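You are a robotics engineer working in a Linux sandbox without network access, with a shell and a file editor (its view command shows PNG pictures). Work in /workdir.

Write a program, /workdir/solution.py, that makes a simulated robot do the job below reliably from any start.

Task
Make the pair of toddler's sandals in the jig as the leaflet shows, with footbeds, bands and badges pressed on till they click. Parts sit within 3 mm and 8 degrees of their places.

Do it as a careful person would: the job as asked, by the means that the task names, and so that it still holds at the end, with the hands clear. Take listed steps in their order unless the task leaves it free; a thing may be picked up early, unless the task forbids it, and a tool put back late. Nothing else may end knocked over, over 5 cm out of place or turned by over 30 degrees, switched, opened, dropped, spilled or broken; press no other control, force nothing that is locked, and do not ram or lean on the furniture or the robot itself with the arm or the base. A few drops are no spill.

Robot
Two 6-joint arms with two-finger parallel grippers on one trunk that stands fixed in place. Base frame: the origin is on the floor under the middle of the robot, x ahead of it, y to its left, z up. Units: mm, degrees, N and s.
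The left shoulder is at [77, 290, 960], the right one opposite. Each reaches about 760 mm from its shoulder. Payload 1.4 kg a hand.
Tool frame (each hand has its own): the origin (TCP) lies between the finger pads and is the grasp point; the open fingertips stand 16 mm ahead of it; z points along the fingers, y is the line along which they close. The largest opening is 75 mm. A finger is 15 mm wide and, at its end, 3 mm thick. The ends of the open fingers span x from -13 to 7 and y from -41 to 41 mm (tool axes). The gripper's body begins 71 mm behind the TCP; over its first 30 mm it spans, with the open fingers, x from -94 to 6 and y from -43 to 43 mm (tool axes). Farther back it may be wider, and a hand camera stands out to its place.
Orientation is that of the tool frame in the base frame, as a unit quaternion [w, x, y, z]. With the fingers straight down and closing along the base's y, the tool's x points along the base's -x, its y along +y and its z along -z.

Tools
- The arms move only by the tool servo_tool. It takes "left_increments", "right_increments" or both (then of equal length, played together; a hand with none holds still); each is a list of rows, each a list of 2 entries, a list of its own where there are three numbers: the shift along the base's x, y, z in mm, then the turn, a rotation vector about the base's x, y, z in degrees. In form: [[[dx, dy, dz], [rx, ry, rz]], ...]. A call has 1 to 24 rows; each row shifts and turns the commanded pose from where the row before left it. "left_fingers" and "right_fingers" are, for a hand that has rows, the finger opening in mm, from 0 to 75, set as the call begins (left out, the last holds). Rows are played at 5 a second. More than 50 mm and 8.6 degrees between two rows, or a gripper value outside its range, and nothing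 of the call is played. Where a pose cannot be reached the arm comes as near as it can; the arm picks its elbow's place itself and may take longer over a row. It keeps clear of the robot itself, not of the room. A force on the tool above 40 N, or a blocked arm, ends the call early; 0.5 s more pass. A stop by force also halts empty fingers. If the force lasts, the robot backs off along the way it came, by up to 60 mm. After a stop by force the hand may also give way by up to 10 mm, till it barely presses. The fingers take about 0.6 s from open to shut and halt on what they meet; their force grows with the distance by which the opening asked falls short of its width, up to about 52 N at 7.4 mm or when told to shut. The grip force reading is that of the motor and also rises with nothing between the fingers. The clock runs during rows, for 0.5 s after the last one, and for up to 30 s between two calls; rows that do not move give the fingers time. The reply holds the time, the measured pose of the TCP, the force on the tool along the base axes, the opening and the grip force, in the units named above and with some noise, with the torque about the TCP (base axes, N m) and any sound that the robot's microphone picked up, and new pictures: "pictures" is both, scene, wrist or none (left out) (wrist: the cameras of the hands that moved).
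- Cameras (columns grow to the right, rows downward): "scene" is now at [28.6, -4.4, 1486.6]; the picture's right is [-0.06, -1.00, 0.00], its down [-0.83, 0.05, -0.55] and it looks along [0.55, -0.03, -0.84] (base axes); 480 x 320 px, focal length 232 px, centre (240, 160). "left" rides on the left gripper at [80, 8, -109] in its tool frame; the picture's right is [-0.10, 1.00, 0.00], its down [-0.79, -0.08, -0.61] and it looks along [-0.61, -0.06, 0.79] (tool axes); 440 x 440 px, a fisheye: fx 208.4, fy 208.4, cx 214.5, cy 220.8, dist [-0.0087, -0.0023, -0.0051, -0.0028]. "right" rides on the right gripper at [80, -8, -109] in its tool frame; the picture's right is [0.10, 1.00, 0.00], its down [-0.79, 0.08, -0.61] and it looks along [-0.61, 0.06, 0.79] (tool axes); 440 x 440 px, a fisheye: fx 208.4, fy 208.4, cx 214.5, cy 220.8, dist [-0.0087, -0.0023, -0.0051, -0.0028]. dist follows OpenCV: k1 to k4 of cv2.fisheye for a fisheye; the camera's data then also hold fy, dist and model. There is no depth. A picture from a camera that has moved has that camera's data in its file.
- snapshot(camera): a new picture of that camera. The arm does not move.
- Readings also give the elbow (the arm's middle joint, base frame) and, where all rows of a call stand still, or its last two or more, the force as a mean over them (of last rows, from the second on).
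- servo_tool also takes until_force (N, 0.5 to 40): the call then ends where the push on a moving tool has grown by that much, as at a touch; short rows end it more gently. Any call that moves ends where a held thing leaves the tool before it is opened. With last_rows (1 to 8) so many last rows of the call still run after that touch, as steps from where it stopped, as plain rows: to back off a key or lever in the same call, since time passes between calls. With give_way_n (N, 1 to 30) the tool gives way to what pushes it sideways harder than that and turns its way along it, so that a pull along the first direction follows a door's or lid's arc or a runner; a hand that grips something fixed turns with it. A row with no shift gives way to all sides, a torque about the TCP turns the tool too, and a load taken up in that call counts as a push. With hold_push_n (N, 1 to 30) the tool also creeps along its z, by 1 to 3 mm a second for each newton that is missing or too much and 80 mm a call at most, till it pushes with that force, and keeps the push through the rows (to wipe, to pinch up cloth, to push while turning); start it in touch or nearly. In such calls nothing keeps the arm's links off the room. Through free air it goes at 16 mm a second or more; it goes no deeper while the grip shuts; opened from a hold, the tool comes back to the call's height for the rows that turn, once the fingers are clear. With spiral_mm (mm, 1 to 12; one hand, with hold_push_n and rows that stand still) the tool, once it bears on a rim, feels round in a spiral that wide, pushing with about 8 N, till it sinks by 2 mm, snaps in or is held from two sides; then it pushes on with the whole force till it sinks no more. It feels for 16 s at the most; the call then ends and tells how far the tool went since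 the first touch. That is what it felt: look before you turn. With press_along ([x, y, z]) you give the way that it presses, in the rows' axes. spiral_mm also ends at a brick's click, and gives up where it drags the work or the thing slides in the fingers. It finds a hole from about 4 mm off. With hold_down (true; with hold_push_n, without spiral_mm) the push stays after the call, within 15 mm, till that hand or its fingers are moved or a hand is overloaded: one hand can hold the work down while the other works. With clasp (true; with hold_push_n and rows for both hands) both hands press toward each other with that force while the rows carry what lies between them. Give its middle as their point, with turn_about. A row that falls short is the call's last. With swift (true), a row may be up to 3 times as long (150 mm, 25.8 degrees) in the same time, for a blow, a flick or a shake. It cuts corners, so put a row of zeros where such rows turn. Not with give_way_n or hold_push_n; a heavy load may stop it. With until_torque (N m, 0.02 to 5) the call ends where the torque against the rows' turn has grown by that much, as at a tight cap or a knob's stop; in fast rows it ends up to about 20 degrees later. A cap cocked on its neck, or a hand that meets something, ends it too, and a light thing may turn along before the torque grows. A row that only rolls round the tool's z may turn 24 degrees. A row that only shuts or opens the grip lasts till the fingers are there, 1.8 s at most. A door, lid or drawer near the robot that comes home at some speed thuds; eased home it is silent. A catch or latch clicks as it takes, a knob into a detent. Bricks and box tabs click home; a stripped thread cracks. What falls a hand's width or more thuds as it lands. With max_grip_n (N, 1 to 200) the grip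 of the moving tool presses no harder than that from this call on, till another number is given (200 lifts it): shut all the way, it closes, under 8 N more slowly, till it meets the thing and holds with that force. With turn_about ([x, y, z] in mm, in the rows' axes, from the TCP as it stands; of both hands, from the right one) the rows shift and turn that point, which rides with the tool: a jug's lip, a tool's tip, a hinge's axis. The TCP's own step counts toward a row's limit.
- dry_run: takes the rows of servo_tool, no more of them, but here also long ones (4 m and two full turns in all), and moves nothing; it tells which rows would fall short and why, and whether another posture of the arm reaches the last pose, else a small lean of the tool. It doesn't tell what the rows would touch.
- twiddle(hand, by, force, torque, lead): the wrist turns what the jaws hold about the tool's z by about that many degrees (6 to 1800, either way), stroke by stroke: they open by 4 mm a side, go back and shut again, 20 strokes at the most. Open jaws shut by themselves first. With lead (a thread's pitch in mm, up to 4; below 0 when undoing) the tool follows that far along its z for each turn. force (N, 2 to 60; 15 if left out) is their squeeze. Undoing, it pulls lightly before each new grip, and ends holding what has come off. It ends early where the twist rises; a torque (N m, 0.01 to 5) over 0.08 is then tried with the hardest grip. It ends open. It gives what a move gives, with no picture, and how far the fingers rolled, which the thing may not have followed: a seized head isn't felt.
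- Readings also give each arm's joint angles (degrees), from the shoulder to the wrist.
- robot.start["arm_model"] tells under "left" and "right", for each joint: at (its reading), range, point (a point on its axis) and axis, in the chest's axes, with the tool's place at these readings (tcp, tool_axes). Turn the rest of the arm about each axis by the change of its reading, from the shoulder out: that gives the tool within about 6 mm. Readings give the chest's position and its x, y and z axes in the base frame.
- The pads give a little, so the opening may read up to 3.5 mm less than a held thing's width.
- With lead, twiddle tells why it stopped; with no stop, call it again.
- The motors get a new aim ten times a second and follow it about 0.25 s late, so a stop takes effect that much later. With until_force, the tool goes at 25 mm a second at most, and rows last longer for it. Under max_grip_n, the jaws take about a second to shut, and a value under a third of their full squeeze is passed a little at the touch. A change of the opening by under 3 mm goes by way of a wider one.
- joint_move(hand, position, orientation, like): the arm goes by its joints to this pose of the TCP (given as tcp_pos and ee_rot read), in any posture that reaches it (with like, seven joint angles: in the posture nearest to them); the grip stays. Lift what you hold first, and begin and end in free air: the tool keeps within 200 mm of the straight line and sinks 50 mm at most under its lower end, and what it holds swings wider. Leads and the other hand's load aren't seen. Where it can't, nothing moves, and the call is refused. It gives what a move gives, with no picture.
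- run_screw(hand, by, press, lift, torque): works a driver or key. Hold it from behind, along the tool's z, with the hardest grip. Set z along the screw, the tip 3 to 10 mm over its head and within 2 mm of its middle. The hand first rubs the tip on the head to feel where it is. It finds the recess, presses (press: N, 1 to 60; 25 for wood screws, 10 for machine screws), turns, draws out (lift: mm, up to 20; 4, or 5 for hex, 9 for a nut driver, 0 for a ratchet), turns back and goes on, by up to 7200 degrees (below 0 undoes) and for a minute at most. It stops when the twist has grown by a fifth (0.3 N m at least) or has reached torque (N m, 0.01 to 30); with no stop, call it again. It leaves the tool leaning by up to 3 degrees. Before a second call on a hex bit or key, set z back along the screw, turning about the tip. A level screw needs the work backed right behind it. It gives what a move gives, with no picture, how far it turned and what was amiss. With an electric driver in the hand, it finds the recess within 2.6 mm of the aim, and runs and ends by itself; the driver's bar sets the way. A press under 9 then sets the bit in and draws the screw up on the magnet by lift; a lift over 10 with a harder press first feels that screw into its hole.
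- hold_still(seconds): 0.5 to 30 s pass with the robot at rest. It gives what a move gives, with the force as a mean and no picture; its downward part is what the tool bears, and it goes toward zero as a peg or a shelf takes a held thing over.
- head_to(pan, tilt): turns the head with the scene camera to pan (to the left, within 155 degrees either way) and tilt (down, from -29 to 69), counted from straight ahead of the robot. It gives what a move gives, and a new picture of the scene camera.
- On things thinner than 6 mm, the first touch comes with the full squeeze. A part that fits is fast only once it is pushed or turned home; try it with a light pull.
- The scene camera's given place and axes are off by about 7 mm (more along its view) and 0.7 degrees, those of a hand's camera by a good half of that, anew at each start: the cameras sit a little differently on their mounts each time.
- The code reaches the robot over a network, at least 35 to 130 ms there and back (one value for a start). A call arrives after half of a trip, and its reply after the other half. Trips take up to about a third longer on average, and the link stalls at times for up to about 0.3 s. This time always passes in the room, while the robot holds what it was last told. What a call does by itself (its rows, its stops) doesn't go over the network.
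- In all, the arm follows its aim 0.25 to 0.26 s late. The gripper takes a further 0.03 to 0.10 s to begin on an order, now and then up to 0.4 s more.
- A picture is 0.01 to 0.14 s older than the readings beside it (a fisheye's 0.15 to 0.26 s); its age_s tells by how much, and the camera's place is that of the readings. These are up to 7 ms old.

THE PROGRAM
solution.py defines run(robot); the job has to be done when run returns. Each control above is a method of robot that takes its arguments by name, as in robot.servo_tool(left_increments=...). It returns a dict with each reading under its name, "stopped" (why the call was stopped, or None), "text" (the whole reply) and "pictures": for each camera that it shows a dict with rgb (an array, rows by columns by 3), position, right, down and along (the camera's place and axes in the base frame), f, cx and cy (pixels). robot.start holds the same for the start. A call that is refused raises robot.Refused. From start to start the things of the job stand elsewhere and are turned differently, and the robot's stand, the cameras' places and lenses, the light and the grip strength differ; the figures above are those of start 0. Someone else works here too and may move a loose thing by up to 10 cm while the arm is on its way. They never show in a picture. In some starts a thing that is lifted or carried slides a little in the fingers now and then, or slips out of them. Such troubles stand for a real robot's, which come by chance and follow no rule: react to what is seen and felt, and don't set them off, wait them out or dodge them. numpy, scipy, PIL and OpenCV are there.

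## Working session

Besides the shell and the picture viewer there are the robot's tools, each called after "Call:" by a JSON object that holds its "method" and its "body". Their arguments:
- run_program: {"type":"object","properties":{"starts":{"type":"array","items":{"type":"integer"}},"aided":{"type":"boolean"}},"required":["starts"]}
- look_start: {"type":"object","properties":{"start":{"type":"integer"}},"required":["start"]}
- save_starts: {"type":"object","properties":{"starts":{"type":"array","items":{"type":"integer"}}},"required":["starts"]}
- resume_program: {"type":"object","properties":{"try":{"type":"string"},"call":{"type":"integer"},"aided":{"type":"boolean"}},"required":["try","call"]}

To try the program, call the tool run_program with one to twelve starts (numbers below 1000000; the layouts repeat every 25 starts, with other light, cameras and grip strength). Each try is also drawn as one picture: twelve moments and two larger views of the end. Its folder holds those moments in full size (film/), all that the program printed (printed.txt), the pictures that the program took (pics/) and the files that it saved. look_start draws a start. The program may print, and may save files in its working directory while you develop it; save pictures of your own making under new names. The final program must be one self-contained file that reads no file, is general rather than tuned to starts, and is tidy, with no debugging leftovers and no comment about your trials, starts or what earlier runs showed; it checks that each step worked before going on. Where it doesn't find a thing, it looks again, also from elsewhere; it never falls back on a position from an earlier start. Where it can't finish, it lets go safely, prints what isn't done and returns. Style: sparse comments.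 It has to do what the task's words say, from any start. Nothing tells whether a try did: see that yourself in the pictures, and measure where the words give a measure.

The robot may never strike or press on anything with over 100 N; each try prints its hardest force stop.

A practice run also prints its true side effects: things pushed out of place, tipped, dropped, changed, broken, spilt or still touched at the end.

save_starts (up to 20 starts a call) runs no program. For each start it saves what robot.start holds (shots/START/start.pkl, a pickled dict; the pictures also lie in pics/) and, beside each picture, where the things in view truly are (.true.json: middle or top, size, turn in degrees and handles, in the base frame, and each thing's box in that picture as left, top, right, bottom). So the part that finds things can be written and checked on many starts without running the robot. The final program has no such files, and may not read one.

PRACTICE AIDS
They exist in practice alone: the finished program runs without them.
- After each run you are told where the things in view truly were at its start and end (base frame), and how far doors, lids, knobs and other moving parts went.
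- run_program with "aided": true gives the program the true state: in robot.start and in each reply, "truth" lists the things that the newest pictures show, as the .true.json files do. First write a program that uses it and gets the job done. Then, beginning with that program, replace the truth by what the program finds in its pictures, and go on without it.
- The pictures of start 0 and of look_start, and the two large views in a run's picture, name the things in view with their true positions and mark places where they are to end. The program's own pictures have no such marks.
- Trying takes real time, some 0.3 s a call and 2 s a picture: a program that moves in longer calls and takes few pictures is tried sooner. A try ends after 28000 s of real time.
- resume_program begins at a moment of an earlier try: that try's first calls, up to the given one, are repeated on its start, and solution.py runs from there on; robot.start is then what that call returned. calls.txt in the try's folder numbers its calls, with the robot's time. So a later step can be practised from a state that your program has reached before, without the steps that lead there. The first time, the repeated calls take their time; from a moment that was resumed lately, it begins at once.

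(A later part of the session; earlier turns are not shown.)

```bash
cd /workdir; cat src/b_models.py src/c_vision.py
```

```text
# ---------------------------------------------------------------- shapes

CONTOUR, CREASE, MARK = range(3)


def circle(x, y, radius, count=28):
    a = np.arange(count) * 2 * np.pi / count
    return np.c_[x + radius * np.cos(a), y + radius * np.sin(a)]


def box(x, y, length, width):
    return np.array([[-1, -1], [1, -1], [1, 1], [-1, 1]]) * (length / 2, width / 2) + (x, y)


def mirrored(outline, side):
    return outline if side > 0 else (outline * (1, -1))[::-1]


def outward(outline):
    along = unit(np.roll(outline, -1, axis=0) - outline)
    return np.c_[along[:, 1], -along[:, 0]]


def widened(outline, by):
    after = outward(outline)
    before = np.roll(after, 1, axis=0)
    return outline + by * (before + after) / (1 + dot(before, after))[:, None]


def spread(a, b, step):
    count = max(1, round(size(b - a) / step))
    return a + (b - a) * (np.arange(count)[:, None] + 0.5) / count


def edge_samples(a, b, face, other_face, role, step):
    """Rows of point, direction, the normals of the two faces that meet there, role and length."""
    points = spread(a, b, step)
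    rest = np.r_[unit(b - a), face, other_face, role, size(b - a) / len(points)]
    return np.c_[points, np.tile(rest, (len(points), 1))]


def ring_samples(outline, z, face, role, step):
    corners = np.c_[outline, np.full(len(outline), z)]
    return [edge_samples(a, b, face, np.r_[n, 0], role, step)
            for a, b, n in zip(corners, np.roll(corners, -1, axis=0), outward(outline))]


class Prism:
    """Counter-clockwise outlines (holes clockwise) drawn out from low to high along a frame's z."""
    GRID = 4

    def __init__(self, outlines, low, high, frame=EYE):
        self.outlines, self.frame = [np.array(o, float) for o in outlines], frame
        flat = np.vstack(self.outlines)
        self.low, self.high = np.r_[flat.min(axis=0), low], np.r_[flat.max(axis=0), high]
        self.corners = put(frame, [(*p, z) for p in flat for z in (low, high)])
        self.grid = np.zeros(np.int32((self.high - self.low)[1::-1] * self.GRID + 2), np.uint8)
        cv2.fillPoly(self.grid, [np.int32((o - self.low[:2]) * self.GRID * 16) for o in self.outlines], 1, shift=4)

    def samples(self, step, top_only=False):
        rows = []
        for outline in self.outlines:
            rows += ring_samples(outline, self.high[2], UP, CREASE if top_only else CONTOUR, step)
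            if not top_only:
                rows += ring_samples(outline, self.low[2], -UP, CONTOUR, step)
                normals = np.c_[outward(outline), np.zeros(len(outline))]
                rows += [edge_samples(np.r_[p, self.low[2]], np.r_[p, self.high[2]], a, b, CONTOUR, step)
                         for p, a, b in zip(outline, np.roll(normals, 1, axis=0), normals)]
        rows = np.vstack(rows)
        rows[:, :12] = (rows[:, :12].reshape(-1, 4, 3) @ self.frame[:3, :3].T).reshape(-1, 12)
        rows[:, :3] += self.frame[:3, 3]
        return rows

    def blocks(self, T, eye, rays, limit):
        """Which of the stretches eye + rays * (0..limit) pass through the prism of a thing at T."""
        M = inv(T @ self.frame)
        start, rays = put(M, eye), rays @ M[:3, :3].T + 1e-9
        a, b = (self.low - start) / rays, (self.high - start) / rays
        enter = np.maximum(np.minimum(a, b).max(axis=1), 0)
        leave = np.minimum(np.maximum(a, b).min(axis=1), limit)
        hit = enter < leave
        t = np.linspace(enter[hit], leave[hit], 20)[..., None]
        cell = np.int32((start[:2] + t * rays[hit, :2] - self.low[:2]) * self.GRID + 0.5)
        hit[hit] = self.grid[cell[..., 1], cell[..., 0]].any(axis=0)
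        return hit


class Shape:
    """A solid made of prisms. Its origin is at its bottom, and its x points to the toes once assembled."""

    def __init__(self, colour, prisms, period=360, step=1.5, marks=(), top_only=False, floor=0.0):
        self.colour, self.prisms, self.period, self.floor = colour, prisms, period, floor
        self.corners = np.vstack([p.corners for p in prisms])
        low, high = self.corners.min(axis=0), self.corners.max(axis=0)
        self.middle, self.height = (low + high) / 2, high[2]
        self.radius = size(self.corners - self.middle).max()
        self.small = self.radius < 30
        self.planes = np.unique(ConvexHull(self.corners).equations.round(3), axis=0)
        rows = [p.samples(step, top_only) for p in prisms]
        for mark in marks:
            rows += ring_samples(mark[::-1], self.height, UP, MARK, 1.5)
        self.samples = np.vstack(rows)

    def blocks(self, T, eye, rays, limit=np.inf):
        return np.any([p.blocks(T, eye, rays, limit) for p in self.prisms], axis=0)

    def distance(self, T, points):
        """Roughly how far the nearest of the points is from the hull."""
        return (put(inv(T), points) @ self.planes[:, :3].T + self.planes[:, 3]).max(axis=1).min()

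    def twins(self):
        """The turns that leave the shape as it is."""
        return [at(0, 0, 0, yaw) for yaw in range(0, 360, self.period or 15)]


PLATE_HEIGHT, RIM_HEIGHT, SOLE_HEIGHT, BED_HEIGHT, POCKET, TAB = 12.0, 5.7, 18.0, 14.0, 7.0, 11.0
SEAT_X, SEAT_Y = 7.3, 62.1
MODULE_X, SQUEAKER_X, CUSHION_X, LOW_X, HIGH_X = 29.8, -16.1, -62.0, 27.9, -16.1
FOOT = cv2.convexHull(np.float32(np.vstack(
    [circle(-65, 0, 28.05, 48), circle(27.9, 0.2, 38.8, 60), circle(54.6, -10.85, 25.15, 44)])))[:, 0].astype(float)
RIM = np.array([(-93.9, 0), (-91.3, -11.8), (-84.5, -21.3), (-74.8, -27.2), (-9, -39.95), (40.6, -39.85),
                (63.9, -35.1), (73.3, -29.2), (78.8, -21), (80.8, -11.5), (79.2, -1.3), (66.4, 18.2), (57.4, 27.6),
                (46.4, 35.4), (40.2, 37.9), (28.4, 40.1), (-8.6, 40.1), (-74.8, 27.1), (-84.5, 21.2), (-91.3, 11.7)])
POCKETS = [box(MODULE_X, 0, 23.5, 31.4), circle(SQUEAKER_X, 0, 8.65), circle(CUSHION_X, 0, 13.7)]
SLOTS = [box(x, side * y, 21, 4.8) for x, y in ((LOW_X, 30.95), (HIGH_X, 26.5)) for side in (1, -1)]
ACROSS = from_axes((0, 1, 0), (0, 0, 1), (1, 0, 0))
LENGTHWISE = from_axes((0, 0, 1), (1, 0, 0), (0, 1, 0))


def rounded(outline, height, bevel):
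    return [Prism([outline], bevel, height - bevel), Prism([widened(outline, -bevel)], 0, height)]


def foot_shape(colour, height, marks, side):
    return Shape(colour, [Prism([mirrored(FOOT, side)], 0, height)], step=3, marks=marks, top_only=True)


def band_shape(colour, span, height, rise, marks=()):
    def arch(half, top):
        a = np.linspace(0, 1, 12) ** 1.6 * np.pi / 2
        a = np.r_[a / 2, np.pi / 2 - a[-2::-1] / 2][::2]
        quarter = np.c_[half * np.abs(np.cos(a)) ** 0.615, height - rise + (rise - height + top) * np.sin(a) ** 0.615]
        return np.vstack([(half, TAB), quarter, (quarter * (-1, 1))[-2::-1], (-half, TAB)])
    profile = np.vstack([arch(span / 2, height), arch(span / 2 - 6, height - 5.3)[::-1]])
    tabs = [Prism([box(0, side * (span / 2 - 3.5), 20, 4)], 0, TAB) for side in (1, -1)]
    return Shape(colour, [Prism([profile], -14, 14, ACROSS)] + tabs, period=180, marks=marks)


def badge_shape(colour, lobes, notch):
    a = np.arange(6 * lobes) * np.pi / 3 / lobes
    reach = notch + (11 - notch) * np.abs(np.cos(a * lobes / 2)) ** (lobes < 6 and 1.5 or 0.8)
    outline = np.c_[np.sin(a), -np.cos(a)] * reach[:, None]
    layers = [Prism([outline * scale], low, high) for scale, low, high in ((0.85, 6, 8.5), (1, 8.5, 12.5), (0.8, 12.5, 15))]
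    return Shape(colour, layers + [Prism([circle(0, 0, 3.5, 12)], 0, 6)], step=1, floor=11)


def rim_shape(side):
    return Shape('rim', [Prism([mirrored(widened(RIM, 6.25), side), mirrored(RIM, side)[::-1]], 0, RIM_HEIGHT)], step=3)


def gripper_shape(width):
    back = np.array([(0, 17), (2.5, 16), (7, -2), (9.5, -20), (19, -38), (27, -48), (27, -60), (0, -60)])[::-1]
    blade = [(17, -6.5), (0, -20.5), (-27, -45), (-60, -80), (-60, 7), (17, 7)][::-1]
    prisms = [Prism([box(-40, 0, 108, 130)], -200, -48)]
    for side in (1, -1):
        prisms.append(Prism([mirrored((back + (width / 2, 0))[:, ::-1], side)[::-1, ::-1]], 2, 7.5, ACROSS))
        prisms.append(Prism([blade], side * (width / 2 + 1.5) - 1, side * (width / 2 + 1.5) + 1, LENGTHWISE))
    return prisms


def lattice(*spans):
    return np.array(list(itertools.product(*(np.linspace(*span) for span in spans))))


@functools.cache
def hand_points(width):
    """Points on the fingers, the gripper's body, the wrist and the camera, in the tool's frame."""
    rows = ((16.5, -9, 3), (8, -14, 5), (-2, -23, 7), (-14, -34, 9), (-26, -46, 13), (-38, -60, 19), (-50, -85, 27))
    finger = np.array([(x, width / 2 + y, z) for z, far, thick in rows for x, y in
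                       [(x, 0) for x in np.linspace(far, 7, 5)] + [(7, thick), (0, thick), (far, 3)]])
    return np.vstack([finger, finger * (1, -1, 1), lattice((-94, 6, 6), (-45, 45, 5), (-100, -65, 2)),
                      lattice((-80, -8, 3), (-38, 38, 3), (-200, -130, 3)), lattice((66, 96, 3), (-24, 24, 4), (-124, -96, 3)),
                      lattice((20, 50, 3), (-8, 8, 2), (-125, -110, 2))])


PLATE = Shape('wood', [Prism([box(0, 0, 216.7, 239.9)], 0.6, PLATE_HEIGHT - 0.6)], period=180, step=4)
NEXT_JOB = Shape('grey', [Prism([[(-190, -512), (-190, -900), (330, -900), (330, -680), (88, -524)]], 0, 30)], step=50)
HOLDER = Shape('grey', [Prism([box(0, 0, 31, 102)], 0, 16.5)])
LEAFLET = Shape('white', [Prism([[(0, -97), (265, 38), (265, 45), (0, 97)]], -210, 210, LENGTHWISE)], step=50)
MODULE = Shape('green', [Prism([box(0, 0, 21.6, 29.6)], 0.3, 15.7)], period=180, step=1)
SQUEAKER = Shape('yellow', rounded(circle(0, 0, 7.75), 16, 1.2), period=0, step=1)
CUSHION = Shape('red', rounded(circle(0, 0, 12.7, 36), 16, 1.6), period=0, step=1)

PINCH = np.array([-2.5, 0, 11.5])
TIP = 16.5
TIP_CORNERS = np.array([(-6, 0, 16.5), (4.5, 0, 16.5), (6.8, 0, 15.4)])
# The outline of a finger as its camera sees it, from the pad's far edge round the tip to its back.
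FINGER = np.array([(-43.9, 1.98, -27), (-19.7, 0.37, 0), (-5.85, 0.41, 16.43), (4.38, 0.4, 16.27),
                   (6.55, 2.33, 15.31), (4.4, 6.74, -2), (7.34, 9.17, -20), (5.78, 18.71, -38)])
MOUNT = {1: from_axes((-0.0974, 0.9952, 0.0002), (-0.7871, -0.0769, -0.6121), (-0.6091, -0.0598, 0.7908),
                      (80.11, 7.82, -108.79)),
         -1: from_axes((0.097, 0.9953, 0.0001), (-0.7871, 0.0768, -0.612), (-0.6092, 0.0593, 0.7908),
                       (80.07, -7.85, -110.04))}


# ---------------------------------------------------------------- pictures

# hue, its half width, least and greatest saturation
COLOURS = {'teal': (150, 13, 0.13, 1), 'green': (106, 22, 0.07, 1), 'blue': (197, 12.5, 0.1, 1),
           'purple': (238, 24, 0.09, 1), 'red': (-36, 16, 0.14, 1), 'orange': (-8, 10, 0.25, 1),
           'yellow': (23, 11, 0.15, 1), 'wood': (3, 14, 0.09, 0.42), 'table': (178, 22, 0.03, 0.22)}


def sample(image, pixels):
    grid = np.float32(pixels).reshape(-1, pixels.shape[-2], 2)
    values = cv2.remap(image, grid[..., 0], grid[..., 1], cv2.INTER_LINEAR)
    return values.reshape(pixels.shape[:-1] + image.shape[2:])


class View:
    """A picture with its lens, its colours balanced on a known grey."""

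    def __init__(self, picture, grey):
        self.focal = np.array([picture['f'], picture.get('fy', picture['f'])])
        self.centre = np.array([picture['cx'], picture['cy']])
        self.dist = picture.get('dist')
        self.T = from_axes(picture['right'], picture['down'], picture['along'], picture['position'])
        self.image = cv2.GaussianBlur(np.float32(picture['rgb'] * grey.mean() / grey), (0, 0), 0.6)
        r, g, b = cv2.GaussianBlur(self.image, (0, 0), 0.6).transpose(2, 0, 1)
        warm, green = (r - b) / (r + g + b + 15), (2 * g - r - b) / (r + g + b + 15) / 1.73
        self.hue, self.saturation = np.degrees(np.arctan2(green, warm)), np.hypot(warm, green)
        self.light = self.image[..., 1]
        self.glare = ramp(cv2.GaussianBlur(np.float32(picture['rgb'][..., 0]), (0, 0), 0.8), 235, 253)
        self.maps = {}
        table = self.light[self.like('table') > 0.9]
        self.level = np.percentile(table, 65) if len(table) > 2000 else 105.0

    def like(self, colour):
        """How much each pixel looks like a colour, from 0 to 1."""
        if colour not in self.maps:
            if colour == 'white':
                like = ramp(self.image.min(axis=2) / self.level, 1.0, 1.35) * ramp(self.saturation, 0.1, 0.06)
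            elif colour == 'rim':
                like = ramp(self.image[..., 0] / self.level, 1.5, 1.0) * ramp(self.saturation, 0.16, 0.09)
            elif colour == 'dark':
                like = ramp(self.image.max(axis=2) / self.level, 1.15, 0.85) * ramp(self.saturation, 0.11, 0.05)
            else:
                hue, width, low, high = COLOURS[colour]
                # Where the red channel clips, a colour is paler and more yellow.
                hue, low = hue + 7 * self.glare, low * (1 - 0.32 * self.glare)
                like = (ramp(np.abs(wrap(self.hue - hue)), width + 3, width - 3) * ramp(self.light, 8, 20)
                        * ramp(self.saturation, 0.75 * low, 1.25 * low) * ramp(self.saturation, 1.1 * high, 0.9 * high))
            self.maps[colour] = np.float32(like)
        return self.maps[colour]

    def stretch(self, angle):
        return 1 + angle ** 2 * np.polyval(self.dist[::-1], np.minimum(angle, 1.4) ** 2)

    def project(self, points):
        X = put(inv(self.T), points)
        off = size(X[..., :2]) + 1e-9
        angle = np.arctan2(off, X[..., 2])
        return X[..., :2] * (angle * self.stretch(angle) / off)[..., None] * self.focal + self.centre

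    def rays(self, pixels):
        m = (np.asarray(pixels, float) - self.centre) / self.focal
        if self.dist is None:
            return unit(np.concatenate([m, np.ones_like(m[..., :1])], axis=-1)) @ self.T[:3, :3].T
        angle = size(m)
        for _ in range(5):
            angle = size(m) / self.stretch(angle)
        X = np.concatenate([unit(m) * np.sin(angle)[..., None], np.cos(angle)[..., None]], axis=-1)
        return X @ self.T[:3, :3].T

    def on_level(self, pixels, z):
        rays = self.rays(pixels)
        return self.T[:3, 3] + rays * ((z - self.T[2, 3]) / np.minimum(rays[..., 2], -1e-3))[..., None]

    def shows(self, pixels, margin=8):
        inside = np.all((pixels > margin) & (pixels < np.array(self.light.shape[::-1]) - 1 - margin), axis=-1)
        return inside if self.dist is None else inside & (size(pixels - self.centre) < 226 - margin)

    def blobs(self, colour):
        mask = cv2.morphologyEx(np.uint8(self.like(colour) > 0.5), cv2.MORPH_CLOSE, np.ones((3, 3)))
        count, labels, stats, _ = cv2.connectedComponentsWithStats(mask)
        for k in range(1, count):
            if stats[k, cv2.CC_STAT_AREA] >= 12:
                blob = np.uint8(labels == k)
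                if colour in ('green', 'red'):
                    cv2.fillConvexPoly(blob, cv2.convexHull(cv2.findNonZero(blob)), 1)
                yield blob > 0 if colour in ('teal', 'orange') else ndimage.binary_fill_holes(blob)

    def normals(self, points, directions, outward_hint):
        pixels = self.project(points)
        along = unit(self.project(points + 0.05 * directions) - pixels)
        normals = np.c_[-along[:, 1], along[:, 0]]
        return pixels, normals * np.sign(dot(normals, self.project(points + 0.05 * outward_hint) - pixels))[:, None]

    def seek_edges(self, pixels, normals, reach, colour, by_shade):
        """Along each normal, the nearest clear step from the colour to another (or from light to dark)."""
        t = np.arange(-reach - 3, reach + 3.01, 0.5)
        line = pixels[:, None] + normals[:, None] * t[:, None]
        side = np.c_[-normals[:, 1], normals[:, 0]][:, None]
        rgb = sum(sample(self.image, line + k * side) for k in (-1, 0, 1)) / 3
        like = sum(sample(self.like(colour), line + k * side) for k in (-1, 0, 1)) / 3
        step = size(rgb[:, 8:-4] - rgb[:, 4:-8])
        inner, outer = rgb[:, 2:-10, 1], rgb[:, 10:-2, 1]
        shade = ramp((inner - outer) / (inner + 5), 0, 0.16) * like[:, 1:-11]
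        fits = np.where(by_shade[:, None], shade, like[:, 1:-11] - like[:, 11:-1])
        if colour == 'wood':
            fits *= sample(self.like('table'), line)[:, 12:]
        peak = np.zeros(step.shape, bool)
        peak[:, 1:-1] = (step[:, 1:-1] >= step[:, :-2]) & (step[:, 1:-1] > step[:, 2:])
        score = np.where(peak & (fits > 0.3), fits * np.sqrt(step) * np.exp(-0.5 * (t[6:-6] / reach) ** 2), 0)
        rows, best = np.arange(len(pixels)), np.clip(score.argmax(axis=1), 1, step.shape[1] - 2)
        a, b, c = (step[rows, best + k] for k in (-1, 0, 1))
        return t[6:-6][best] + 0.25 * (a - c) / np.minimum(a - 2 * b + c, -1e-6), score[rows, best] > 0


def hidden(eye, rays, limit, solids):
    mask = np.zeros(len(rays), bool)
    for solid, T in solids:
        mask |= solid.blocks(T, eye, rays, limit)
    return mask


def visible_edges(view, shape, T, solids):
    """Edge samples of a shape at T that the view shows clear of the other solids."""
    eye, rows = put(inv(T), view.T[:3, 3]), shape.samples
    rays = rows[:, :3] - eye
    top, wall = dot(rows[:, 6:9], rays) < 0, dot(rows[:, 9:12], rays) < 0
    wall_pixels = -dot(rows[:, 9:12], rays) * shape.height * view.focal[0] / dot(rays, rays)
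    inner = top & ((rows[:, 12] == MARK) | ((rows[:, 12] == CREASE) & (wall_pixels > 4)))
    keep = inner | ((top != wall) & (rows[:, 12] != MARK))
    if shape.small:
        # A top face that is seen edge-on mirrors what lies behind it.
        keep &= (rows[:, 8] < 0.99) | (np.abs(unit(rays)[:, 2]) > 0.22)
    rows, rays, inner = rows[keep], rays[keep], inner[keep]
    out = unit(np.cross(rows[:, 3:6], rays))
    out *= np.sign(dot(out, rows[:, 9:12] + rows[:, 6:9] * ~inner[:, None]))[:, None]
    R, eye = T[:3, :3].T, view.T[:3, 3]
    points, rays, out, directions = put(T, rows[:, :3]), rays @ R, out @ R, rows[:, 3:6] @ R
    pixel = size(rays) / view.focal[0]
    aside = out * pixel[:, None]
    keep = view.shows(view.project(points)) & (size(rays) < np.where((rows[:, 12] == MARK) | (shape.colour == 'rim'), 230, 520))
    keep &= inner | ~(shape.blocks(T, eye, rays + 1.2 * aside) | shape.blocks(T, eye, rays + 3 * aside))
    for k in (-3, 3):
        keep[keep] = ~hidden(eye, (rays + k * aside)[keep], 0.97, solids)
    length = rows[:, 13] * size(np.cross(directions, unit(rays))) / pixel
    weight = np.minimum(length / 2.5, 1) * np.where(rows[:, 12] == MARK, 0.3, 1)
    return rows[keep, :3], rows[keep, 3:6], out[keep] @ R.T, inner[keep], weight[keep]


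def finger_edges(width):
    rows = []
    for a, b in zip(FINGER, FINGER[1:]):
        for side in (1, -1):
            ends = (np.array([a, b]) + (0, width / 2, 0)) * (1, side, 1)
            middle = np.array([0, side * (width / 2 + 5), -22])
            rows += [np.r_[p, unit(ends[1] - ends[0]), unit(p - middle)] for p in spread(*ends, 2.5)]
    rows = np.array(rows)
    return rows[:, :3], rows[:, 3:6], rows[:, 6:], np.zeros(len(rows), bool), np.ones(len(rows))


def climb(score, start, moves, steps):
    """Pattern search for the highest score."""
    best, p = score(start), start
    for step in steps:
        for move in np.vstack([np.diag(moves), -np.diag(moves)]) * step:
            trial = score(p + move)
            if trial > best:
                best, p = trial, p + move
    return best, p


def overlap(a, b):
    return (a & b).sum() / max((a | b).sum(), 1)


def match_blob(view, blob, shape, attitude, floor, solids):
    """Best overlap of a colour blob with a shape that rests on a level, and the pose that gives it."""
    x, y, w, h = cv2.boundingRect(np.uint8(blob))
    pad, stride = max(w, h) // 2 + 4, max(1, max(w, h) // 26)
    grid = np.mgrid[x - pad:x + w + pad:stride, y - pad:y + h + pad:stride].reshape(2, -1).T
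    grid, eye = grid[view.shows(grid, 2)], view.T[:3, 3]
    grid = grid[~hidden(eye, view.rays(grid), np.inf, solids)]
    rays, seen = view.rays(grid), blob[grid[:, 1], grid[:, 0]]
    if seen.sum() < 8:
        return 0.0, EYE
    base = pose(-put(attitude, shape.middle)) @ attitude
    level = floor - put(base, shape.corners)[:, 2].min()
    period = shape.period if attitude is EYE else 360

    def placed(p):
        return at(p[0], p[1], level, p[2]) @ base

    def centre(mask):
        return view.on_level(grid[mask].mean(axis=0), level)[:2]

    def score(p):
        return overlap(shape.blocks(placed(p), eye, rays), seen)

    guesses = [np.r_[centre(seen), yaw] for yaw in range(0, max(period, 1), 15)]
    for p in guesses * 2:
        mask = shape.blocks(placed(p), eye, rays)
        if mask.any():
            p[:2] += centre(seen) - centre(mask)
    moves = (shape.radius / 80 + 0.2, shape.radius / 80 + 0.2, bool(period))
    best, p = max((climb(score, p, moves, (4, 4, 4, 2, 2, 1, 1)) for p in sorted(guesses, key=score)[-2:]),
                  key=lambda item: item[0])
    return best, placed(p)


# ---------------------------------------------------------------- estimation

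class Belief:
    """Mean and covariance of all unknowns."""

    def __init__(self):
        self.x, self.P = np.zeros(0), np.zeros((0, 0))

    def add(self, sigma, mean=0.0):
        cells = np.arange(len(sigma)) + len(self.x)
        self.x, self.P = np.pad(self.x, (0, len(sigma))), np.pad(self.P, (0, len(sigma)))
        self.reset(cells, sigma, mean)
        return cells

    def reset(self, cells, sigma, mean=0.0):
        self.fade(cells, 0.0, sigma)
        self.x[cells] = mean

    def fade(self, cells, keep, sigma):
        """Let the cells drift towards fresh noise of that size."""
        self.x[cells] *= keep
        self.P[cells] *= keep
        self.P[:, cells] *= keep
        self.loosen(cells, np.multiply(sigma, np.sqrt(1 - keep ** 2)))

    def save(self):
        return self.x.copy(), self.P.copy()

    def restore(self, saved):
        self.x, self.P = saved[0].copy(), saved[1].copy()

    def loosen(self, cells, sigma):
        self.P[cells, cells] += np.square(sigma)

    def measure(self, function, sigma):
        """Take in that the function of the unknowns is zero."""
        value = function(self.x)
        slope = np.array([function(self.x + 1e-4 * e) - value for e in np.eye(len(self.x))]) / 1e-4
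        gain = self.P @ slope / (slope @ self.P @ slope + sigma ** 2)
        self.x, self.P = self.x - gain * value, self.P - np.outer(gain, slope @ self.P)

    def twists(self, function, cells):
        """Derivative of a pose by the cells, as twists (turn, shift) about the world's origin."""
        back, J = inv(function(self.x)), np.zeros((6, len(self.x)))
        for cell in cells:
            x = self.x.copy()
            x[cell] += 1e-4
            D = function(x) @ back
            J[:, cell] = np.r_[D[2, 1], D[0, 2], D[1, 0], D[:3, 3]] / 1e-4
        return J


class Part:
    """A thing with a pose in the world or, while held, in a hand."""

    def __init__(self, belief, name, shape, T=None):
        self.belief, self.name, self.shape, self.base = belief, name, shape, T
        self.cells = belief.add(np.zeros(6))
        self.holder = None
        self.done = False

    def locate(self, T, sigma, holder=None):
        self.base, self.holder = T, holder
        self.belief.reset(self.cells, sigma)

    def local(self, x=None):
        pivot = PINCH if self.holder else self.base[:3, 3]
        return nudge(pose(pivot), (self.belief.x if x is None else x)[self.cells]) @ pose(-pivot) @ self.base

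    def pose(self, x=None):
        return self.holder.tool(x) @ self.local(x) if self.holder else self.local(x)

    def centre(self):
        return put(self.pose(), self.shape.middle)

    def twists(self):
        return self.belief.twists(self.pose, np.r_[self.cells, self.holder.cells] if self.holder else self.cells)


def edge_terms(view, colour, blur, T, edges, reach):
    """Information about a thing's twist from its edges, and the share of them found in place."""
    points, directions, out, by_shade, weight = edges
    if len(points) < 4:
        return np.zeros((6, 6)), np.zeros(6), None
    points = put(T, points)
    pixels, normals = view.normals(points, directions @ T[:3, :3].T, out @ T[:3, :3].T)
    offset, found = view.seek_edges(pixels, normals, reach, colour, by_shade)
    slope = np.stack([dot(view.project(points + 0.01 * e) - pixels, normals) / 0.01 for e in np.eye(3)], axis=1)
    # The last two unknowns take up how much blur widens outlines and shaded edges.
    A = np.c_[np.cross(points, slope), slope, ~by_shade, by_shade]
    trust = weight * found / (1 + (offset / max(0.6, reach / 4)) ** 2) / (0.3 + 0.08 * reach) ** 2
    trust /= (1 + (size(points - view.T[:3, 3]) / 260) ** 4) * (6 if colour == 'rim' else 1)
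    H, b = A.T @ (A * trust[:, None]), A.T @ (trust * offset)
    share = H[:6, 6:] @ np.linalg.inv(H[6:, 6:] + np.diag([1 / blur ** 2, 10.0]))
    agree = weight @ (found & (np.abs(offset) < 1.3)) / weight.sum() if weight.sum() > 5 else None
    return H[:6, :6] - share @ H[6:, :6], b[:6] - share @ b[6:], agree
```

```bash
cd /workdir; cat src/d_arm.py src/e_parts.py
```

```text
# ---------------------------------------------------------------- arms

STILL = np.zeros(6)
PLAY = 0.165
BODY_PATCH = np.s_[375:425, 190:250]
DETOURS = sorted(itertools.product(range(-200, 81, 10), range(-40, 41, 5)), key=lambda d: np.hypot(d[0], 2.5 * d[1]))
LOCAL_ERROR = (0.9, 0.9, 0.9, 0.2, 0.2, 0.2)


class Arm:
    """One arm: its readings, the model of where its tool truly is, and its moves."""

    def __init__(self, robot, belief, name):
        self.robot, self.belief, self.name = robot, belief, name
        self.side = 1 if name == 'left' else -1
        self.pivot = EYE
        self.rest = hand_pose((270, 290, 1020), 0, 8) if self.side > 0 else hand_pose((230, -510, 1020), -45, 8)
        self.stand = belief.add((15, 15, 15, 1.2, 1.2, 2))
        self.zero = belief.add([2.2] * 6)
        self.sag = belief.add((0, 0.03, 0.03, 0.4, 0.4, 0), (0, 0.04, 0.04, 0.7, 0.7, 0))
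        self.slack = belief.add([0.03], PLAY)
        self.local = belief.add(LOCAL_ERROR)
        self.mount = belief.add((3.1, 1.6, 3.7, 0.3, 0.3, 0.3))
        self.cells = np.r_[self.stand, self.zero, self.sag, self.slack, self.local]
        self.reading = self.held = None
        self.trail, self.clicks = 0.0, 0
        self.grey = 3 * robot.start['pictures'][name]['rgb'][BODY_PATCH].mean(axis=(0, 1))
        self.read(robot.start)

    def read(self, reply):
        w, x, y, z = reply[self.name + '_ee_rot']
        T = pose(reply[self.name + '_tcp_pos'], np.degrees(Rotation.from_quat([x, y, z, w]).as_rotvec()))
        q = joints_for(T, self.side)[0]
        if self.reading is not None:
            moved = gap(self.reading, T)
            self.belief.fade(self.local, np.exp(-size(moved[:3]) / 300 - size(moved[3:]) / 60 - 0.01), LOCAL_ERROR)
            # The first joint has play: the link trails its motor.
            self.trail = np.clip(self.trail - (q[0] - self.q[0]) / PLAY, -1, 1)
        self.reply, self.reading, self.q = reply, T, q
        self.load = weight_torques(q, self.side)
        self.force = np.array(reply[self.name + '_force'])
        self.width = reply[self.name + '_width']

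    def listen(self, reply):
        """Count the catches that are heard to take, less those that come undone."""
        sounds = str(reply.get('heard'))
        self.clicks += sounds.count('snap') + sounds.count('click') - sounds.count('pop')

    def world(self, x):
        return nudge(self.pivot, x[self.stand]) @ inv(self.pivot)

    def tool(self, x=None):
        x = self.belief.x if x is None else x
        q = self.q + x[self.zero] + x[self.sag] * self.load
        q[:1] += x[self.slack] * self.trail
        return nudge(self.world(x) @ chain(q, self.side)[-1], x[self.local])

    def tips(self, x=None):
        """The height of the fingertips."""
        return put(self.tool(x), TIP_CORNERS)[:, 2].min()

    def camera(self, x=None):
        x = self.belief.x if x is None else x
        return self.tool(x) @ nudge(MOUNT[self.side], x[self.mount])

    def bearing(self, point):
        return np.degrees(np.arctan2(point[1] - 300 * self.side, point[0] - 60))

    def posed(self, q):
        other = copy.copy(self)
        other.q, other.load = q, weight_torques(q, self.side)
        return other

    def joints(self, T):
        """The joint readings at which the tool truly is at T, and the span of the arm there."""
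        x = self.belief.x
        q, span = joints_for(inv(self.world(x)) @ T, self.side)
        return q - x[self.zero] - x[self.sag] * weight_torques(q, self.side), span

    def follows(self, P, margin=2.0):
        """Whether a command is within the joints' ranges and clear of the robot's own platform."""
        q, span = joints_for(P, self.side)
        if span > 514 - margin or np.any((q < JOINT_RANGE[:, 0] + margin) | (q > JOINT_RANGE[:, 1] - margin)):
            return False
        x, y, z = put(P, hand_points(75)).T
        return not np.any((x < 166 + margin) & (np.abs(y) < 450) & (z < 858) | (np.hypot(x - 60, np.abs(y) - 300) < 82))

    def reaches(self, T, margin=4.0):
        return joints_for(T, self.side)[1] < 545 and self.follows(self.command(T), margin)

    def doubt(self, T):
        """How much a picture taken at T would tell about the arm's errors."""
        J = self.belief.twists(self.posed(self.joints(T)[0]).camera, np.r_[self.stand, self.zero, self.sag, self.mount])
        J = np.vstack([J[:3] * 280, J[3:] + np.cross(J[:3].T, T[:3, 3]).T])
        return np.linalg.slogdet(np.eye(6) + J @ self.belief.P @ J.T)[1]

    def command(self, T):
        """The pose that the readings show while the tool truly is at T."""
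        q = joints_for(T, self.side)[0]
        return chain(q, self.side)[-1] @ inv(self.posed(q).tool()) @ T

    def play(self, rows, width=None, **options):
        """Play rows of shifts and turns; returns why the robot stopped them, or None."""
        if width is not None:
            options[self.name + '_fingers'] = float(np.clip(width, 0, 75))
        for k in range(0, len(rows), 24):
            options[self.name + '_increments'] = [[row[:3].tolist(), row[3:].tolist()] for row in rows[k:k + 24]]
            try:
                reply = self.robot.servo_tool(**options)
            except self.robot.Refused as refusal:
                raise Trouble(f'the {self.name} arm refused a move: {refusal}') from None
            self.read(reply)
            self.listen(reply)
            if reply['stopped'] or 'out of reach' in reply['text']:
                return reply['stopped'] or 'out of reach'
        return None

    def shift(self, step, pace=25.0, rest=2, **options):
        step = np.r_[step, np.zeros(6 - len(step))]
        count = int(max(size(step[:3]) / pace, size(step[3:]) / 7)) + 1
        return self.play([step / count] * count + [STILL] * rest, **options)

    def step_to(self, T):
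        """The change of the command that brings the tool to T, play and the command's lead included."""
        now, goal = self.joints(self.tool())[0], self.joints(T)[0]
        if abs(goal[0] - now[0]) > 0.03:
            goal[0] += self.belief.x[self.slack][0] * (self.trail + np.sign(goal[0] - now[0]))
        return gap(chain(now, self.side)[-1], chain(goal, self.side)[-1])

    def move(self, T, **options):
        return self.shift(self.step_to(T), **options)

    def settle(self, T, within, tries=4, point=(0, 0, 0)):
        """Creep until a point that rides on the tool is where it would be with the tool at T."""
        for _ in range(tries):
            miss = put(T, point) - put(self.tool(), point)
            if max(size(miss[:2]), abs(miss[2]) / 1.7, size(gap(self.tool(), T)[3:]) / 1.2) < within:
                return
            if self.move(T):
                raise Trouble(f'the {self.name} arm met something')

    def eased(self, T, rise, clear):
        """A pose near T at its safe height, leaned or drawn in or out till the arm can have it."""
        outward = unit(np.r_[T[:2, 3] - (60, 300 * self.side), 0])
        for shift, lean in DETOURS:
            P = nudge(T, np.r_[outward * shift, np.cross(outward, UP) * lean])
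            P = lifted(P, rise(P))
            if self.reaches(P, 3) and clear(P):
                return P
        return lifted(T, rise(T))

    def travel(self, T, rise, clear, **options):
        """Up to the safe height, across in joint space, and down to T."""
        last = self.joints(T)[0]
        count = int(max(np.abs(last - self.q).max() / 3, size(gap(self.tool(), T)[:3]) / 10)) + 1
        joints = np.linspace(self.q, last, count + 1)
        way = [self.eased(self.posed(q).tool(), rise, clear) for q in joints]
        for k, end in ((0, self.tool()), (-1, T)):
            way[k] = lifted(way[k], max(end[2, 3] - way[k][2, 3], 0))
        path = [self.reading] + [self.command(P) for P in way + [T]]
        steps = np.array([gap(A, B) for A, B in zip(path, path[1:])])
        # The first joint slows down before it stops, or its link would be thrown across the play.
        turn = np.r_[0, np.abs(np.diff(joints[:, 0])) / (0.5 + 0.4 * np.abs(joints[1:, 0] - last[0])), 0]
        time = np.r_[0, np.cumsum(np.max([size(steps[:, :3]) / (20 if self.held else 40), size(steps[:, 3:]) / 8, turn], axis=0))]
        places = np.interp(np.linspace(0, time[-1], int(time[-1]) + 2), time, np.arange(len(path)))
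        path = [nudge(path[k], steps[k] * (place - k)) for place in places for k in [min(int(place), len(steps) - 1)]]
        stopped = self.play([gap(A, B) for A, B in zip(path, path[1:])] + [STILL] * 2, **options)
        if stopped:
            raise Trouble(f'the {self.name} arm was stopped on its way: {stopped}')

    def feel_down(self, depth, stray=np.inf):
        """Sink slowly by at most that depth; returns whether the tool met something.

        The joints' friction can stop a move as well, so only a second stop at one height counts.
        """
        start, last, clicks = self.reading[:3, 3], np.inf, self.clicks
        for force in (6, 9, 9, 10, 11, 12):
            if not self.shift((0, 0, start[2] - depth - self.reading[2, 3]), pace=1.5, rest=0, until_force=force):
                return False
            if last - self.reading[2, 3] < 1.2 or self.clicks > clicks or size(self.reading[:2, 3] - start[:2]) > stray:
                break
            last = self.reading[2, 3]
        return True

    def push(self, force, rows=(STILL,) * 3, **options):
        """Keep pushing down with that force while the rows are played."""
        self.play(rows, hold_push_n=force, press_along=[0, 0, -1], **options)

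    def unload(self):
        for _ in range(5):
            if self.force[2] > 5:
                self.shift((0, 0, (self.force[2] - 2) / 2))

    def snapshot(self):
        reply = self.robot.snapshot(camera=self.name)
        self.listen(reply)
        picture = reply['pictures'][self.name]
        self.grey += picture['rgb'][BODY_PATCH].mean(axis=(0, 1))
        view = View(picture, self.grey)
        view.T = self.camera()
        return view

    def solids(self):
        T = self.tool()
        return [(prism, T) for prism in gripper_shape(self.width)]


def track(arm, view, parts, others=(), reaches=(6, 4, 3, 2, 2), fingers=False):
    """Fit the parts' edges to the view and update the belief. Returns the share found for each."""
    belief = arm.belief
    prior, P = belief.x.copy(), belief.P
    camera = belief.twists(arm.camera, np.r_[arm.cells, arm.mount])
    items = [(part.shape.colour, 1.5 if part.shape.small else 0.25, part.pose, part.twists() - camera) for part in parts]
    if fingers:
        items.append(('dark', 0.2, arm.tool, belief.twists(arm.tool, arm.cells) - camera))
    gripper = gripper_shape(arm.width)
    for k, reach in enumerate(reaches):
        view.T = arm.camera()
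        if k % 2 == 0:
            solids = {p: (p.shape, p.pose()) for p in (*parts, *others) if p.shape is not PLATE}
            hand = [(prism, arm.tool()) for prism in gripper]
            edges = [visible_edges(view, part.shape, part.pose(), hand + [s for p, s in solids.items() if p is not part])
                     for part in parts] + [finger_edges(arm.width)] * fingers
        H, b, shares = np.zeros_like(P), np.zeros_like(prior), []
        for (colour, blur, where, J), found in zip(items, edges):
            info, pull, share = edge_terms(view, colour, blur, where(), found, reach)
            H += J.T @ info @ J
            b += J.T @ pull
            shares.append(share)
        after = np.linalg.solve(np.eye(len(P)) + P @ H, P)
        belief.x = prior + after @ (b + H @ (belief.x - prior))
    belief.P = (after + after.T) / 2
    view.T = arm.camera()
    return dict(zip(parts, shares))


# ---------------------------------------------------------------- the parts list

LEANS = (12, 20, 4, 28, -5, 34, 40, 45, -14, 49, -24, 55, -33, 61)
Grip = collections.namedtuple('Grip', 'x y yaw width tips final', defaults=[True])


class Grasp:
    """A grip with the fingers at one lean; T is the tool's pose in the piece's frame."""

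    def __init__(self, grip, lean):
        self.width, self.tips, self.final, self.lean = grip.width, grip.tips, grip.final, lean
        T = hand_pose((grip.x, grip.y, 0), grip.yaw, lean) @ pose(-PINCH)
        self.T = lifted(T, grip.tips - put(T, TIP_CORNERS)[:, 2].min())
        self.opening = min(grip.width + 18, 75)


class Piece(Part):
    """A part of the sandals: where it belongs on its support, and how it is handled.

    entry is how far above its seat it first meets the support. A grip that is not final only
    serves to move it about the bench. pads are points on its top to press on. hooks are rounds
    (x, y, radius) whose edge a fingertip can draw it by; those of no radius are pockets.
    """

    def __init__(self, belief, name, shape, support, seat, entry, grips, pads=((0, 0),), hooks=(), clicks=False):
        super().__init__(belief, name, shape)
        self.support, self.seat, self.entry, self.clicks = support, seat, entry, clicks
        self.grasps = [Grasp(grip, lean) for lean in LEANS for grip in grips]
        self.pads, self.hooks = [(x, y, shape.height) for x, y in pads], hooks
        self.side = 1 if name.startswith('left') else -1
        self.last_seen = self.ground = None
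        self.covered = self.swapped = False

    def goal(self):
        return self.support.pose() @ self.seat

    def stack(self):
        """The piece and all that it will rest on."""
        return [self] + (self.support.stack() if isinstance(self.support, Piece) else [self.support])

    def lose(self):
        self.last_seen = self.centre()
        self.base = self.holder = None


def parts_list(belief, jig):
    """The pieces in the leaflet's order."""
    steps = [[] for _ in range(6)]
    for side, word, low, high, badge in ((1, 'left', 'orange', 'teal', ('star', 'yellow', 5, 6.5)),
                                         (-1, 'right', 'teal', 'orange', ('flower', 'purple', 6, 8.3))):
        def add(step, name, *details, **options):
            steps[step].append(Piece(belief, f'{word} {name}', *details, **options))
            return steps[step][-1]

        def waist(tips):
            return [Grip(-30, 0, yaw, 64.5, tips) for yaw in (0, 180)]

        pads = [(6, 0), (52, -20 * side), (-83, 0)]
        sole = add(0, 'sole', foot_shape('white', SOLE_HEIGHT, POCKETS, side), jig,
                   at(SEAT_X, side * SEAT_Y, PLATE_HEIGHT), RIM_HEIGHT, waist(8.5), pads, [(MODULE_X, 0, 0), (CUSHION_X, 0, 0)])
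        for name, shape, x, grips in (('light module', MODULE, MODULE_X, [(0, 30), (90, 22)]),
                                      ('squeaker', SQUEAKER, SQUEAKER_X, [(0, 16)]),
                                      ('heel cushion', CUSHION, CUSHION_X, [(0, 26)])):
            add(1, name, shape, sole, at(x, 0, SOLE_HEIGHT - POCKET), POCKET,
                [Grip(0, 0, yaw, width, POCKET + 1) for yaw, width in grips], hooks=[(0, 0, size(shape.corners[:, :2]).max())])
        bed = add(2, 'footbed', foot_shape('blue', BED_HEIGHT, SLOTS, side), sole, at(0, 0, SOLE_HEIGHT), 9,
                  waist(3), pads, [(-65, 0, 28), (-15, 0, 34), (28, 0, 39), (55, -11 * side, 25)], clicks=True)
        for step, name, shape, x, span, tips in (
                (3, 'low band', band_shape(low, 69, 46, 29.4), LOW_X, 69, 16),
                (4, 'high band', band_shape(high, 60, 58, 37.7, [circle(0, 0, 4, 16)]), HIGH_X, 60, 23)):
            band = add(step, name, shape, bed, at(x, 0, BED_HEIGHT - TAB), TAB,
                       [Grip(0, 0, 0, span, tips), Grip(0, -6, 90, 28, shape.height - 15, False),
                        Grip(0, 8 - span / 2, 90, 28, shape.height - 22, False)], clicks=True)
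        add(5, f'{badge[0]} badge', badge_shape(*badge[1:]), band, at(0, 0, band.shape.height - 6), 6,
            [Grip(0, 0, yaw, 21, 7.5) for yaw in (0, 180)], clicks=True)
    return [piece for step in steps for piece in step]
```

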